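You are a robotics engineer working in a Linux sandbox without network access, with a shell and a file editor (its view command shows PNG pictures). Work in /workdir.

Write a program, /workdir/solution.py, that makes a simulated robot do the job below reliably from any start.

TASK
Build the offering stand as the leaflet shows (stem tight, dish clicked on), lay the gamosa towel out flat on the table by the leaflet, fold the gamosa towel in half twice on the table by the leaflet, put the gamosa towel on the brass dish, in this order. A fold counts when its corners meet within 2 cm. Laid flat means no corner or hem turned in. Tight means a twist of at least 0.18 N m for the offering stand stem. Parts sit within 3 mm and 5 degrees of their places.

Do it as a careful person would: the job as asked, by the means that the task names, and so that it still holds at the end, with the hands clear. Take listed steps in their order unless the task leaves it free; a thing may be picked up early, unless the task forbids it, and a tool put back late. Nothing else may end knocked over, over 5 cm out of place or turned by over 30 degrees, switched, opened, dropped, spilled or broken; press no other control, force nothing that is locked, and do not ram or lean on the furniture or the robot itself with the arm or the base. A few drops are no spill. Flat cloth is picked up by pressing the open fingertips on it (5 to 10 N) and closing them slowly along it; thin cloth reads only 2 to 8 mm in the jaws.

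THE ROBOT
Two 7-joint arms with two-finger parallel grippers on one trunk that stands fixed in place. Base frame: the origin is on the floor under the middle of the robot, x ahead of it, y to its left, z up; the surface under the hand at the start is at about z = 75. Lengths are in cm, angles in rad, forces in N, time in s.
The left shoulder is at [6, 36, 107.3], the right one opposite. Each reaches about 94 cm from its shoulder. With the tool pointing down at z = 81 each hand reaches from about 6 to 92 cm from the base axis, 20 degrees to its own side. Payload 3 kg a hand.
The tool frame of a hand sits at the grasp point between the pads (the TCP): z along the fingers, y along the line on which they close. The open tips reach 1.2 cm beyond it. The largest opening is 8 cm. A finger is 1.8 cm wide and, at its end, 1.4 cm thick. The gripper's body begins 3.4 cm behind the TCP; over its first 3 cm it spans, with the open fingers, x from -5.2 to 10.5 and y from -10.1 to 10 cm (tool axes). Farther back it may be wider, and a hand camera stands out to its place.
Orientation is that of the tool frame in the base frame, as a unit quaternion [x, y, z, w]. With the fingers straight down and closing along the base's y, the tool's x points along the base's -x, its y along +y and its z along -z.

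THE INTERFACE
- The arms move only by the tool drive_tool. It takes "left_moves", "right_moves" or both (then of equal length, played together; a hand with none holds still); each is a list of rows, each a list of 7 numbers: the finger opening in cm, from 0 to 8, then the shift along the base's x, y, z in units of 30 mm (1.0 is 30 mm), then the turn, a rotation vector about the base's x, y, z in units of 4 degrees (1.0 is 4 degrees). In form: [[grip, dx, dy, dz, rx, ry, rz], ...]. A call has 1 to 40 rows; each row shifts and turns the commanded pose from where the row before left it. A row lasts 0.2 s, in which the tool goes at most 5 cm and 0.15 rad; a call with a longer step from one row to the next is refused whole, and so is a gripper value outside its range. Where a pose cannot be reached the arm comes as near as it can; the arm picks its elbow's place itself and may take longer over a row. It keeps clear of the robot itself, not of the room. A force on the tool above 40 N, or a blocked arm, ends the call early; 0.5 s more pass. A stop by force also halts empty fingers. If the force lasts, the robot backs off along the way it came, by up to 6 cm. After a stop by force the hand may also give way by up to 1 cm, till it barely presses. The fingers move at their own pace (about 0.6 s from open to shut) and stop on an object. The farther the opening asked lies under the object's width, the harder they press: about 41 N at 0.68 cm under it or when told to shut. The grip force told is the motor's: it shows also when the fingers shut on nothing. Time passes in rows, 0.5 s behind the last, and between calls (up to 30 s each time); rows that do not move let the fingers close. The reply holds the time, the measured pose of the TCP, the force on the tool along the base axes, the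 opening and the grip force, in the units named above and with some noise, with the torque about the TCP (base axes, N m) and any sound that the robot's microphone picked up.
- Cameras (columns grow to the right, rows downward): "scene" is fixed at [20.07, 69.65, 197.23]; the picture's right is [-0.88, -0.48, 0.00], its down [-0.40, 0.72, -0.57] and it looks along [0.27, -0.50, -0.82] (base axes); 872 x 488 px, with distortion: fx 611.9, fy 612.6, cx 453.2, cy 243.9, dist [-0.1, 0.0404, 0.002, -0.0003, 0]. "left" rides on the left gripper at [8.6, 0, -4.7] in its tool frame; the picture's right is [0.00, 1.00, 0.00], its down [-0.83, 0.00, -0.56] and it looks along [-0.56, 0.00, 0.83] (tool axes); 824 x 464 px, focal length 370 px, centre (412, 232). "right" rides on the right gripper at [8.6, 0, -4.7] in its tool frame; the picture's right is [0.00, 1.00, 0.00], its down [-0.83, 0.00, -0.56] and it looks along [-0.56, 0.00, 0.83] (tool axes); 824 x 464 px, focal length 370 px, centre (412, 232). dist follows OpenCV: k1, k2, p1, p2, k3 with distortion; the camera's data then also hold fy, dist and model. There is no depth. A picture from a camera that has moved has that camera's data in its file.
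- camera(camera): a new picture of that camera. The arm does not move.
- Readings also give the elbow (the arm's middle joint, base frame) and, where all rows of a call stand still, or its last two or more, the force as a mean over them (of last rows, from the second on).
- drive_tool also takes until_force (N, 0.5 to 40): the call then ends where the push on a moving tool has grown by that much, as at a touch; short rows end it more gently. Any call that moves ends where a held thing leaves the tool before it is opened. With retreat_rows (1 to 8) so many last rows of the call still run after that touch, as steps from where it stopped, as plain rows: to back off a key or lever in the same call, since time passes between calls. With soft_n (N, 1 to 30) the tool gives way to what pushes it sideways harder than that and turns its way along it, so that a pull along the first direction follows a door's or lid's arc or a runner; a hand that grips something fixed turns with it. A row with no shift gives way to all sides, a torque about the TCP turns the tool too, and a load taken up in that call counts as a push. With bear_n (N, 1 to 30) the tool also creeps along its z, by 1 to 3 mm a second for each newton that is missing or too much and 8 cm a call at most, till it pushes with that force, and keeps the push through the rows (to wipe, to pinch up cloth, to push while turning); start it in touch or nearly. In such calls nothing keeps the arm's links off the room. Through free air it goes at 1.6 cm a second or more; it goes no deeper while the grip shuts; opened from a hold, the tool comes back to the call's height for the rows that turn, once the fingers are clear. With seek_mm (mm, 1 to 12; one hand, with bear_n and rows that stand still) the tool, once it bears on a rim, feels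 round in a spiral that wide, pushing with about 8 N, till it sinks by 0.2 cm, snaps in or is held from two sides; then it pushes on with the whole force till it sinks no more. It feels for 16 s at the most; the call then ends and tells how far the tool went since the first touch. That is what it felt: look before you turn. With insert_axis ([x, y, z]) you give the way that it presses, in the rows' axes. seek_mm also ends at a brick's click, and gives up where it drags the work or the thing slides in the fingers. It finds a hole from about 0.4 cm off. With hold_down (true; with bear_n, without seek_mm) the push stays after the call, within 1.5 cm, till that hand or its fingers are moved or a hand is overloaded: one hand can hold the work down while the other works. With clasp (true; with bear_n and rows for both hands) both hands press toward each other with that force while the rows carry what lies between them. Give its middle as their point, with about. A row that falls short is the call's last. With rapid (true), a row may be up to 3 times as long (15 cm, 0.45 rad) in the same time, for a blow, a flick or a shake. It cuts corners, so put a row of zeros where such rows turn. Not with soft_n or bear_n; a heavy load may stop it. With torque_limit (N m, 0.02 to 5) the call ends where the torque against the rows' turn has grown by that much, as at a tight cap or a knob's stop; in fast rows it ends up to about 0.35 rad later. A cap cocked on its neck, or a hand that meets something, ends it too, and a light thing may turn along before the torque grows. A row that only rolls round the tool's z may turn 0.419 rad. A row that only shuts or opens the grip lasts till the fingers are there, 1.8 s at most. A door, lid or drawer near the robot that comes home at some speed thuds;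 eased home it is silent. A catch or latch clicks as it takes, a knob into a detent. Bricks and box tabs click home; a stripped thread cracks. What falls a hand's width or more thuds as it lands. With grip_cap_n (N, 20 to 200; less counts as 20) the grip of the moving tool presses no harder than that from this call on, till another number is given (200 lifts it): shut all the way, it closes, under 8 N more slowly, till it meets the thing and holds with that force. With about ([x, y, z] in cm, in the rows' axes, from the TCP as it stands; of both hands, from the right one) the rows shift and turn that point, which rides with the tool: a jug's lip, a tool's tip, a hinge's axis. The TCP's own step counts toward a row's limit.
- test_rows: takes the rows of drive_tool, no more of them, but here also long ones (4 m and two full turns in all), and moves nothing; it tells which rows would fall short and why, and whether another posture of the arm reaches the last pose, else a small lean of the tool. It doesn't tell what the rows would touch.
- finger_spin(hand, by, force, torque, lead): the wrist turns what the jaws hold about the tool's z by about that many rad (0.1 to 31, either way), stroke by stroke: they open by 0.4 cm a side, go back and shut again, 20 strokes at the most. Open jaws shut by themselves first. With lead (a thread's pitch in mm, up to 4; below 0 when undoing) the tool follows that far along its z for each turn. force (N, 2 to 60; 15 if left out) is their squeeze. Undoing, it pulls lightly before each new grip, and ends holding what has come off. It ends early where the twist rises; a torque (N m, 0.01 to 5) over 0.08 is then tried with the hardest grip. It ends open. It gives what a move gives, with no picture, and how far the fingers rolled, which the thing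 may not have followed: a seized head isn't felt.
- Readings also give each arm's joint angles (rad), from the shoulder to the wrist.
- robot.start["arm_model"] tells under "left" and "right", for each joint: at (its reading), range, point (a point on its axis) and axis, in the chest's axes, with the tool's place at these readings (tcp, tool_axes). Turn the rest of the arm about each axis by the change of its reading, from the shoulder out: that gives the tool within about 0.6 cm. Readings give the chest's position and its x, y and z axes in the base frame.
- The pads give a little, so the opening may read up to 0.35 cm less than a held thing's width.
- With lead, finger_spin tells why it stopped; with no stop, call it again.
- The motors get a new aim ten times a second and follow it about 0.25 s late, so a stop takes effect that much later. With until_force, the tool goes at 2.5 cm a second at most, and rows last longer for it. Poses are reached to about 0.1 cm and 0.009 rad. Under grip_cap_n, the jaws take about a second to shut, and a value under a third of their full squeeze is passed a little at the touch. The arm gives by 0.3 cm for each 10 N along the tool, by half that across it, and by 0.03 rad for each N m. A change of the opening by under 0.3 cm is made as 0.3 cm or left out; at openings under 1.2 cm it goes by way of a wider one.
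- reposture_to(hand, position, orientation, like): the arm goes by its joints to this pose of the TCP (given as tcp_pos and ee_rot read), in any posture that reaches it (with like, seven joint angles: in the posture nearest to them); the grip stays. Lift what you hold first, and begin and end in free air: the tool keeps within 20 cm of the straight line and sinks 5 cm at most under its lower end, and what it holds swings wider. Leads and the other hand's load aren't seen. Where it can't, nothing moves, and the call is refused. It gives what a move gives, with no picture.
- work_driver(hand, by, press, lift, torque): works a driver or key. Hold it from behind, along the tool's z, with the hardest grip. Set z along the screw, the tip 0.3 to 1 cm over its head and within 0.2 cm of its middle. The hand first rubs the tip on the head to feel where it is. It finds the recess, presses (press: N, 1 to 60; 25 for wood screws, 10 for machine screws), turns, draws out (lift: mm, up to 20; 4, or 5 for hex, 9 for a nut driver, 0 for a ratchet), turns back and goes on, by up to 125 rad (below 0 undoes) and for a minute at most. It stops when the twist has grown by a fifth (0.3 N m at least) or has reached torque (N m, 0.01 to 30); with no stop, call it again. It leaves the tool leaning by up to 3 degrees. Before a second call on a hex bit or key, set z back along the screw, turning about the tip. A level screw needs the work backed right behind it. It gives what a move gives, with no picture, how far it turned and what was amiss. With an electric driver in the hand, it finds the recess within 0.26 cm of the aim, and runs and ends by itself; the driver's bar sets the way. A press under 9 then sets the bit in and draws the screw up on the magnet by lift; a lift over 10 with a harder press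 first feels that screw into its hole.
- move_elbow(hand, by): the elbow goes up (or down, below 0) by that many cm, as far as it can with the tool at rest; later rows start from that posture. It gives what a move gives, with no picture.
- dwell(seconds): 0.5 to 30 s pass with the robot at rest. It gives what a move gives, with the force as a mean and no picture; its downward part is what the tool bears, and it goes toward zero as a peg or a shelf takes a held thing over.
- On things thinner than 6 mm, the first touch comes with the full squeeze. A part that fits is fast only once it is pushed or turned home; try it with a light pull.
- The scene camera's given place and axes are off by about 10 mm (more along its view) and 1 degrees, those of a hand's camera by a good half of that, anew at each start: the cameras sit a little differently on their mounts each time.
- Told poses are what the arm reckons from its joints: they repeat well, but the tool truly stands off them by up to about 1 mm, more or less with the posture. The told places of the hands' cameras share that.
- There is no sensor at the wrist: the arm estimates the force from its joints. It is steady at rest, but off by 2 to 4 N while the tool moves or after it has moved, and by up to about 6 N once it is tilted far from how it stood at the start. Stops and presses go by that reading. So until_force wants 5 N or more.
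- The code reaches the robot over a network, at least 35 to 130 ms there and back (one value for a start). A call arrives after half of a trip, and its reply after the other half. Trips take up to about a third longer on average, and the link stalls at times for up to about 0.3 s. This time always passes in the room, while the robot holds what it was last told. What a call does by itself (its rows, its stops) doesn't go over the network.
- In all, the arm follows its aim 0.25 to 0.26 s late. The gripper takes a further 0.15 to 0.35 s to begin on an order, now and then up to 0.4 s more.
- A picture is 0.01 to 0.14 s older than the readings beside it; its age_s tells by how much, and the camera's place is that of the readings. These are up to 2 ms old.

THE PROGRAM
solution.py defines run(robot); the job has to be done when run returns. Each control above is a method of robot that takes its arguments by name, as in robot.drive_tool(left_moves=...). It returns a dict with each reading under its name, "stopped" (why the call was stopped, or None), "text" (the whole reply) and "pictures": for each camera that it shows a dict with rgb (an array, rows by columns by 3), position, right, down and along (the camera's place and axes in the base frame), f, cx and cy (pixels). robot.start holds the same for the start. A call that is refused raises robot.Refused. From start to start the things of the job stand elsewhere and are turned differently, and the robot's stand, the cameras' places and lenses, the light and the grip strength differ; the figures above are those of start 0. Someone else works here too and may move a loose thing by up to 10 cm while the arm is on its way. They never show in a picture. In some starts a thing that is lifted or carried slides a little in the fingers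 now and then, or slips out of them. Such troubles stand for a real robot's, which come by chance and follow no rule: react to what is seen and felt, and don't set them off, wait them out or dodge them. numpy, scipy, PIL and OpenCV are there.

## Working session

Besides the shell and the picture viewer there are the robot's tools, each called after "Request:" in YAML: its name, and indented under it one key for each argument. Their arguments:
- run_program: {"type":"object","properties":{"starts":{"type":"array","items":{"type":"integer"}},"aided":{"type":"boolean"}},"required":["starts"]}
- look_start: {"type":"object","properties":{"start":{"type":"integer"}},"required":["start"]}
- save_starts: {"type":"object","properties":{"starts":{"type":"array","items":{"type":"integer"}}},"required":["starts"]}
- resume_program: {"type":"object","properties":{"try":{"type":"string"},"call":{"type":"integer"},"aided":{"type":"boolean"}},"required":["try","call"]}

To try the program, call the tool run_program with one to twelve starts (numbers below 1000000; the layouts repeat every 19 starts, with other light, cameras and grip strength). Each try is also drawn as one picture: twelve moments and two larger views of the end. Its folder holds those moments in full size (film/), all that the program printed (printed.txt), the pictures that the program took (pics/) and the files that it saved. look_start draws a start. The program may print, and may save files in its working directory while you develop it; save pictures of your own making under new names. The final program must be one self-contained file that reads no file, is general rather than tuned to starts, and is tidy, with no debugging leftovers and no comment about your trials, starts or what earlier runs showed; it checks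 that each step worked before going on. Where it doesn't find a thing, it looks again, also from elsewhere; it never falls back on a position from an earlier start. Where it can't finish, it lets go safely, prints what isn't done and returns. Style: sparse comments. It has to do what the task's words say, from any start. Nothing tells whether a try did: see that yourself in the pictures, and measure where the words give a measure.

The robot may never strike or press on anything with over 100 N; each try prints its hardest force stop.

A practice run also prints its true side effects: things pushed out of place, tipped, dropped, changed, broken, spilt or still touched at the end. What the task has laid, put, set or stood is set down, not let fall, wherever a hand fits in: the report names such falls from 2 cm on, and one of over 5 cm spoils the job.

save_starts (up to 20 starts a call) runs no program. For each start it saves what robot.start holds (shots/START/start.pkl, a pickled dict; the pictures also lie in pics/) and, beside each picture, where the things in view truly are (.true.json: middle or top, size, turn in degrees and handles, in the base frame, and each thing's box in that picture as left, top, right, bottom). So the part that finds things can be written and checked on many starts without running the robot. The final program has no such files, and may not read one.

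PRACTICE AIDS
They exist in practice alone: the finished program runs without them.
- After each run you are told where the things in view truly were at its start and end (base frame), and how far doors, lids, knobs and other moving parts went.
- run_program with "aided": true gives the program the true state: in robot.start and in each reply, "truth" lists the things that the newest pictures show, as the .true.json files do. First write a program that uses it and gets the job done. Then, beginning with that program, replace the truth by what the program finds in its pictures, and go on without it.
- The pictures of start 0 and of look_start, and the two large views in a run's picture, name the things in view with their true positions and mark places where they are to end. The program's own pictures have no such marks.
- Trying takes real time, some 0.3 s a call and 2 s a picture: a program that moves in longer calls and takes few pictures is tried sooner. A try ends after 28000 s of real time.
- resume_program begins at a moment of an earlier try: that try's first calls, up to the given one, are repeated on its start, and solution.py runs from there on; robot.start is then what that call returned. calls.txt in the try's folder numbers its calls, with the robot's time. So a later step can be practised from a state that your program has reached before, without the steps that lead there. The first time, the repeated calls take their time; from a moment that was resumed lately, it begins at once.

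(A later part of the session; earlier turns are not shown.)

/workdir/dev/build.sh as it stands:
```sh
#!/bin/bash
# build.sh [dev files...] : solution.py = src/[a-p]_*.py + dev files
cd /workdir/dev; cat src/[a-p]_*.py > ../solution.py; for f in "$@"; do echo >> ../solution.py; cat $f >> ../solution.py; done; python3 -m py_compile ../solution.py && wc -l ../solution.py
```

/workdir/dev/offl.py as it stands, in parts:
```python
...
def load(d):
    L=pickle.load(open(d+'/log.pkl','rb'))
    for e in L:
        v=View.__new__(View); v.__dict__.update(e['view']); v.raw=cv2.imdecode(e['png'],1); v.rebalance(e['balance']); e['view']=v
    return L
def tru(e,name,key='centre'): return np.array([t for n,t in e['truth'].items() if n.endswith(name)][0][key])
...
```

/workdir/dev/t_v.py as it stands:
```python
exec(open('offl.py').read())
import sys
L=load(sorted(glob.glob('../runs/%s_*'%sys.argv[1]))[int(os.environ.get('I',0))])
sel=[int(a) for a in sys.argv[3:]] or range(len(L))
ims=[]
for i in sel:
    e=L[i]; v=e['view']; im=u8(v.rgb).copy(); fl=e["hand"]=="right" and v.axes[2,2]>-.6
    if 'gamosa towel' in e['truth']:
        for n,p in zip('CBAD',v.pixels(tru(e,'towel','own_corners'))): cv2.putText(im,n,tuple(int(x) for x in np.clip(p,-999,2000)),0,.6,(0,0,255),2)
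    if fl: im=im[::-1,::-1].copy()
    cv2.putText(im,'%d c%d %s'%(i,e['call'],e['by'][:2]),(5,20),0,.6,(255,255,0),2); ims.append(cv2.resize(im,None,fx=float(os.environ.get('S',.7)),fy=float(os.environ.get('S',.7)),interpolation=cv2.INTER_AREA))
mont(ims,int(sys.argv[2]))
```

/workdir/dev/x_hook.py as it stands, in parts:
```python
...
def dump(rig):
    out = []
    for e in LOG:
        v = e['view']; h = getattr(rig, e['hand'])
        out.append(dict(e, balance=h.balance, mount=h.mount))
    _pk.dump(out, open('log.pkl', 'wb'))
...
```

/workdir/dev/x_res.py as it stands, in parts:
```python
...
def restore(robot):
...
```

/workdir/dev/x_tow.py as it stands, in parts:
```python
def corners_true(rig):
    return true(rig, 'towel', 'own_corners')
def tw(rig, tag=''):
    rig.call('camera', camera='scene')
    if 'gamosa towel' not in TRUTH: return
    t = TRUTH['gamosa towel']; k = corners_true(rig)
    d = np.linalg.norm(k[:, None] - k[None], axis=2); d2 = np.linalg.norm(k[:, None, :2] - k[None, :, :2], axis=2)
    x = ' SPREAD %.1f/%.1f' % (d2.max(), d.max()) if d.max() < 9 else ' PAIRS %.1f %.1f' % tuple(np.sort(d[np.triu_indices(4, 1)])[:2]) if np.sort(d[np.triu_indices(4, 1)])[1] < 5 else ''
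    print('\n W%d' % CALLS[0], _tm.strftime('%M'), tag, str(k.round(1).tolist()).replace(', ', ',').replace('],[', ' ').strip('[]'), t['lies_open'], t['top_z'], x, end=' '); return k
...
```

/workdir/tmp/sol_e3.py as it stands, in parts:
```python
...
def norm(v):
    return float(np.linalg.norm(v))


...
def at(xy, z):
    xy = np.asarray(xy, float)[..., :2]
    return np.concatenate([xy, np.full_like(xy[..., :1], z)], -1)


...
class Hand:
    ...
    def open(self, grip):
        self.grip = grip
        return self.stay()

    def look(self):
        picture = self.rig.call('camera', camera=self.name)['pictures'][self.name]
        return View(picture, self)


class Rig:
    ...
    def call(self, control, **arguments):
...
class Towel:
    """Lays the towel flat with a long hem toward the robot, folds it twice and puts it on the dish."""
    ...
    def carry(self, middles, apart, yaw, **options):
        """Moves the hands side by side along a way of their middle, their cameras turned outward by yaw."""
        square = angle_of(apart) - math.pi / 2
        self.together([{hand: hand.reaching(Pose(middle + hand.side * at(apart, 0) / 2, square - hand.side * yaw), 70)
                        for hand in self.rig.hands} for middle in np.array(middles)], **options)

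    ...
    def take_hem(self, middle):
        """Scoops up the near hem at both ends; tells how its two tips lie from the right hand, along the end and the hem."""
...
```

Request:
resume_program:
  try: "113_start116"
  call: 297
  aided: true

```text
start 116: the program ran to its end; ended at 629 s after 51 calls; force stops 0; side effects: none; picture: runs/114_start116/film.png
truly, at the start (base frame, cm): offering stand foot middle [65.0, -30.5, 80.3], turned -90.0 degrees; petal ring middle [48.4, -17.5, 75.6], turned 8.0 degrees; silver collar middle [50.0, -28.1, 76.0], turned 5.0 degrees; offering stand stem middle [49.0, -37.4, 77.4], turned -170.0 degrees; brass dish middle [64.0, -4.0, 76.7], turned -90.0 degrees; gamosa towel middle [57.5, 26.8, 76.9], its own corners [[51.3, 30.7, 76.1], [51.1, 17.8, 78.3], [60.0, 12.0, 76.1], [63.4, 31.8, 75.1]], 28% lying open; table by the leaflet top [64.5, 0.0, 75.0], turned -90.0 degrees; brass dish top [64.0, -4.0, 76.5], turned -90.0 degrees
truly, at the end (base frame, cm): offering stand foot middle [64.6, -30.2, 80.3], turned -91.0 degrees; brass dish middle [64.6, -30.2, 91.7], turned -134.0 degrees; gamosa towel middle [66.7, -29.7, 92.1], its own corners [[66.4, -41.6, 91.7], [64.3, -40.8, 91.7], [64.4, -41.3, 91.8], [66.7, -40.9, 92.9]], 27% lying open; table by the leaflet top [64.5, 0.0, 75.0], turned -90.0 degrees; brass dish top [64.6, -30.2, 91.5], turned -134.0 degrees
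out30.3,5.0 top30.1,5.0 chk0.3 out2.9,4.9 top3.9,4.9 chk1.0 
  !call 12 it slipped out of the fingers [('l', [7.0, 22.2, 76.4], 1.22), ('r', [6.8, 11.0, 76.4], 1.32)] []
s0.53/0.84 out4.0,-0.5 top4.0,1.1 tc4.5,0.7@85:1.1 chk1.6 
 W28 26 packet 5.4,-0.7,75.1 4.2,1.0,75.1 4.0,0.8,75.2 6.2,0.0,75.5 0.26 78.2  SPREAD 2.3/2.4 tc-3.7,5.2@63:1.4 
 W38 28 push_out -2.7,3.6,73.6 -3.2,5.8,73.5 -3.4,5.6,73.5 -2.4,4.1,74.6 0.26 78.3  SPREAD 2.3/2.3 
 W43 28 clamp -1.2,5.6,79.2 -2.4,7.0,78.7 -2.6,6.8,79.2 -1.2,5.6,79.9 0.25 79.9  SPREAD 1.8/2.2 c0.42 tc22.9,-41.1@112:1.4 out22.2,-41.8 top22.9,-41.0 chk1.0 
 W50 31 offer 23.9,-41.6,91.7 21.8,-40.8,91.7 21.9,-41.3,91.8 24.2,-40.9,92.9 0.27 95.0  SPREAD 2.4/2.7
```

View /workdir/runs/114_start116/film.png

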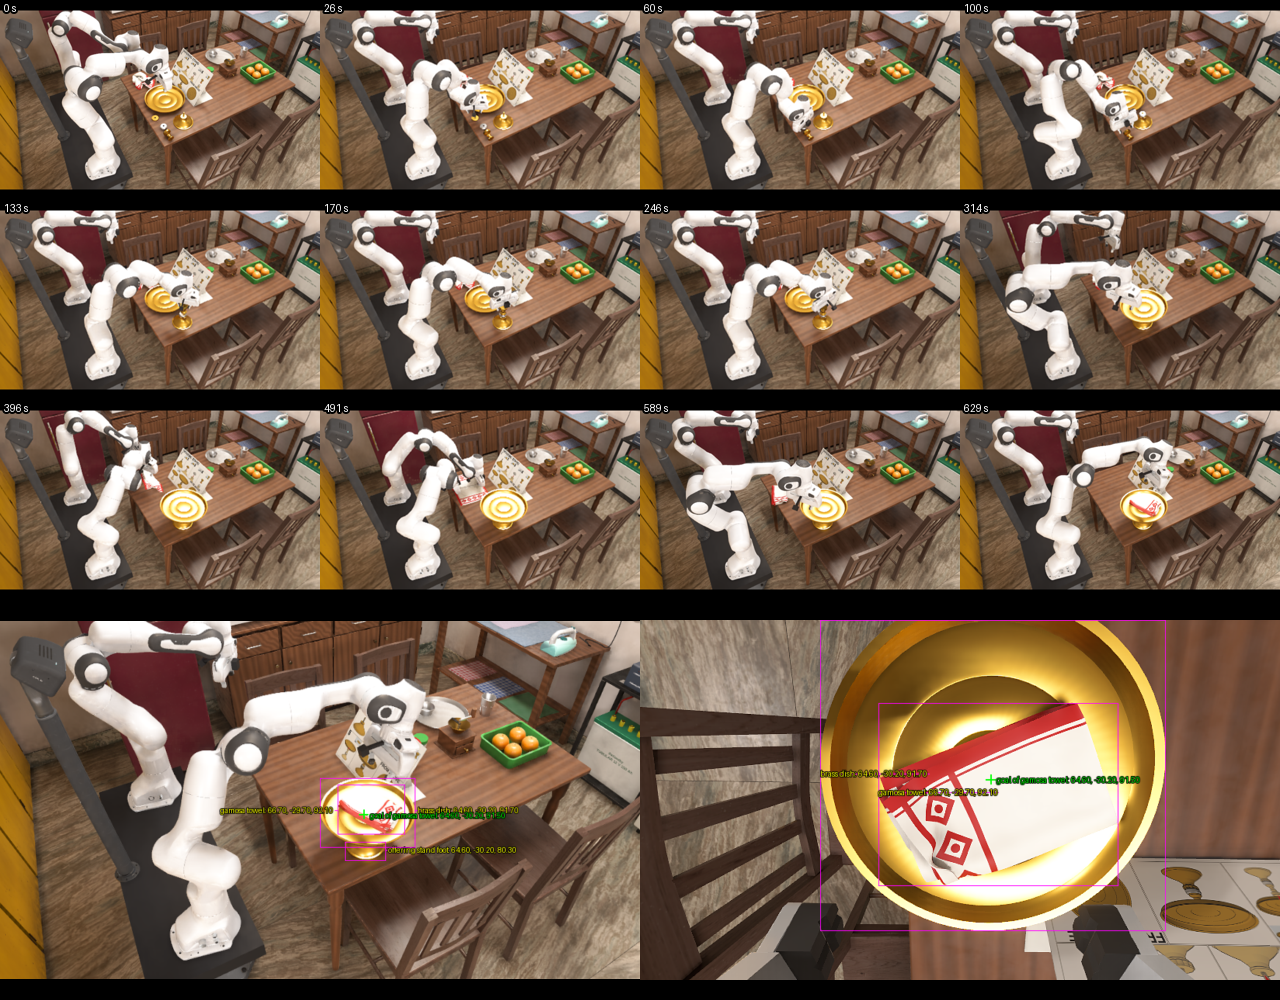

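```bash
cd /workdir/dev; python3 - <<'E'
exec(open('offl.py').read())
L=load('../runs/114_start116')
for i,e in enumerate(L): print(i,e['call'],e['by'],e['hand'],tru(e,'towel','own_corners').round(1).tolist())
E
S=.6 python3 t_v.py 114 3
```

```text
0 2 ['gaze', 'take_hem', 'fold_along'] left [[30.6, 5.0, 75.3], [29.4, 5.6, 75.2], [3.0, 5.2, 75.1], [3.9, 4.7, 75.5]]
1 19 ['fold_along', 'run', '<module>'] right [[5.3, -0.7, 75.1], [4.3, 1.0, 75.5], [16.6, 0.9, 82.6], [17.8, -0.3, 83.1]]
2 27 ['gaze', 'packet', 'fold_along'] left [[5.4, -0.7, 75.1], [4.2, 1.0, 75.1], [4.0, 0.8, 75.2], [6.2, 0.0, 75.5]]
3 34 ['gaze', 'packet', 'push_out'] left [[-2.7, 3.6, 73.6], [-3.2, 5.8, 73.5], [-3.4, 5.6, 73.5], [-2.4, 4.1, 74.6]]
4 49 ['gaze', 'packet', 'offer'] right [[23.9, -41.6, 91.7], [21.8, -40.8, 91.7], [21.9, -41.3, 91.8], [24.2, -40.9, 92.9]]
```

View /workdir/tmp/a.png

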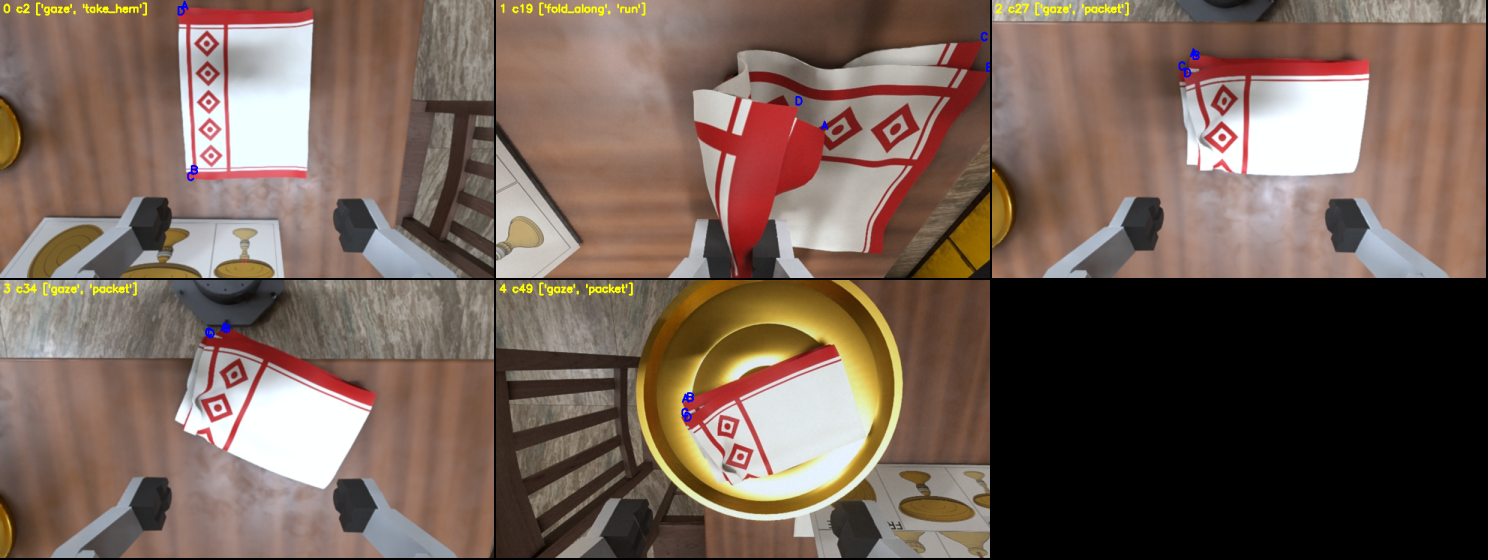

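```bash
cd /workdir/dev; cat > x_e4.py <<'E'
def snap(t, tag):
    t.right.look(); k = corners_true(t.rig)
    print('\n', tag, 'C-B', (k[0] - k[1]).round(1), 'D-A', (k[3] - k[2]).round(1), 'B', k[1].round(1), 'A', k[2].round(1), 'gap', t.left.gap, t.right.gap, end='')
def run(robot):
    rig, dish = restore(robot); t = Towel(rig, dish); t.tolerance = 9; left, right = rig.hands
    try:
        held = t.take_hem(np.array([t.near + 13, 16]))
        snap(t, 'scooped')
        y, apart = 11, np.array([0, norm(left.pos - right.pos)])
        t.carry([at((left.pos + right.pos) / 2 + [5, 0, 0], 88), (6, y, 98), (2.5, y, 100.5)], apart, rad(90), step=1.5)
        rig.call('dwell', seconds=1); snap(t, 'hang')
        for pts in (((3.5, 98), (10, 93)), ((18, 86),), ((23.5, 79.5),), ((25.5, 77.2), (27.5, 77)), ((25, 81),), ((19.5, 84.5),)):
            t.carry([(x, y, z) for x, z in pts], apart, rad(90), step=1.2); snap(t, str(pts[-1]))
    except Trouble as e: print('TROUBLE', e); tw(rig)
    finally: dump(rig)
E
./build.sh x_hook.py x_res.py x_tow.py x_e4.py
```

```text
1666 ../solution.py
```

Request:
resume_program:
  try: "113_start116"
  call: 297
  aided: true

```text
start 116: the program ran to its end; ended at 558 s after 29 calls; force stops 0; side effects: xo towel is still touched; picture: runs/115_start116/film.png
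truly, at the start (base frame, cm): offering stand foot middle [65.0, -30.5, 80.3], turned -90.0 degrees; petal ring middle [48.4, -17.5, 75.6], turned 8.0 degrees; silver collar middle [50.0, -28.1, 76.0], turned 5.0 degrees; offering stand stem middle [49.0, -37.4, 77.4], turned -170.0 degrees; brass dish middle [64.0, -4.0, 76.7], turned -90.0 degrees; gamosa towel middle [57.5, 26.8, 76.9], its own corners [[51.3, 30.7, 76.1], [51.1, 17.8, 78.3], [60.0, 12.0, 76.1], [63.4, 31.8, 75.1]], 28% lying open; table by the leaflet top [64.5, 0.0, 75.0], turned -90.0 degrees; brass dish top [64.0, -4.0, 76.5], turned -90.0 degrees
truly, at the end (base frame, cm): offering stand foot middle [64.6, -30.2, 80.3], turned -91.0 degrees; brass dish middle [64.6, -30.2, 91.7], turned -134.0 degrees; gamosa towel middle [57.7, 11.3, 77.6], its own corners [[51.3, 0.4, 75.2], [47.7, 4.3, 75.1], [58.5, 14.6, 75.3], [60.7, 1.7, 80.5]], 28% lying open; table by the leaflet top [64.5, 0.0, 75.0], turned -90.0 degrees; brass dish top [64.6, -30.2, 91.5], turned -134.0 degrees; offering stand leaflet middle [90.0, 0.0, 88.3], turned -90.0 degrees; jar lid middle [105.0, 0.0, 86.1], turned 102.0 degrees
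out30.3,5.0 top30.1,5.0 chk0.3 out2.9,4.9 top3.9,4.9 chk1.0 s0.61/1.20 
 scooped C-B [ 1.2 -0.6  0.1] D-A [ 0.7 -0.7  0.7] B [29.4  5.5 75.2] A [ 3.7  6.4 76.7] gap 0.61 1.2
 hang C-B [-1.6 -3.9  0.3] D-A [ -0.5 -16.8   9. ] B [ 4.8  3.8 75.1] A [ 0.3 17.3 89.5] gap 0.61 1.2
 (10, 93) C-B [-1.4 -3.3  1. ] D-A [  0.  -14.5   8.6] B [ 5.   3.9 75.2] A [ 7.7 15.5 81.4] gap 0.61 1.2
 (18, 86) C-B [-0.4 -3.5  0.3] D-A [  3.1 -13.3   7.3] B [ 5.2  4.5 75.1] A [12.8 14.5 75.4] gap 0.61 1.2
 (23.5, 79.5) C-B [ 0.7 -3.7  0.2] D-A [  8.7 -15.4   4.1] B [ 5.2  4.5 75.1] A [12.9 14.9 75.3] gap 0.61 1.2
 (27.5, 77) C-B [ 3.6 -3.9  0.1] D-A [  9.6 -15.    2.9] B [ 5.2  4.3 75.1] A [16.2 14.7 75.3] gap 0.63 1.2
 (25, 81) C-B [ 3.7 -3.9  0.2] D-A [  6.9 -14.3   3.4] B [ 5.2  4.3 75.1] A [15.9 14.7 75.3] gap 0.61 1.2
 (19.5, 84.5) C-B [ 3.6 -3.9  0.1] D-A [  2.2 -12.8   5.2] B [ 5.2  4.3 75.1] A [16.  14.6 75.3] gap 0.61 1.2
```

```bash
cd /workdir/dev; S=.6 python3 t_v.py 115 3
```

```text
(no output)
```

View /workdir/tmp/a.png

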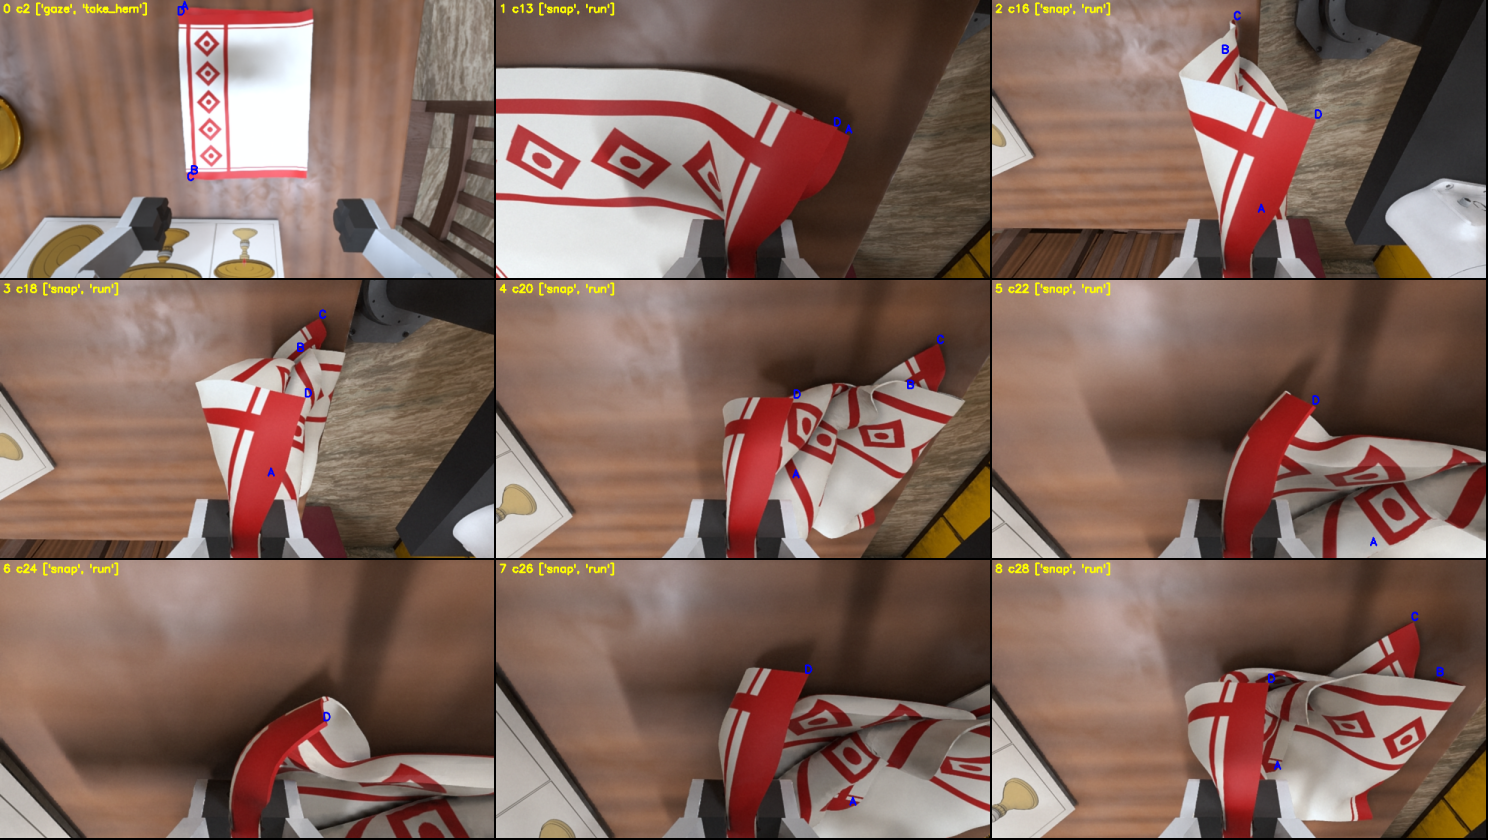

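```bash
cd /workdir; ls; grep -ho ' s[0-9.]*/[0-9.]*' runs/*/printed.txt | wc -l; grep -l 's[01]\.[0-9]*/[01]' runs/*/printed.txt
```

```text
__pycache__
dev
pics
runs
shots
solution.py
start0
tmp
4
runs/100_start100/printed.txt
runs/101_start100/printed.txt
runs/102_start100/printed.txt
runs/114_start116/printed.txt
runs/115_start116/printed.txt
```

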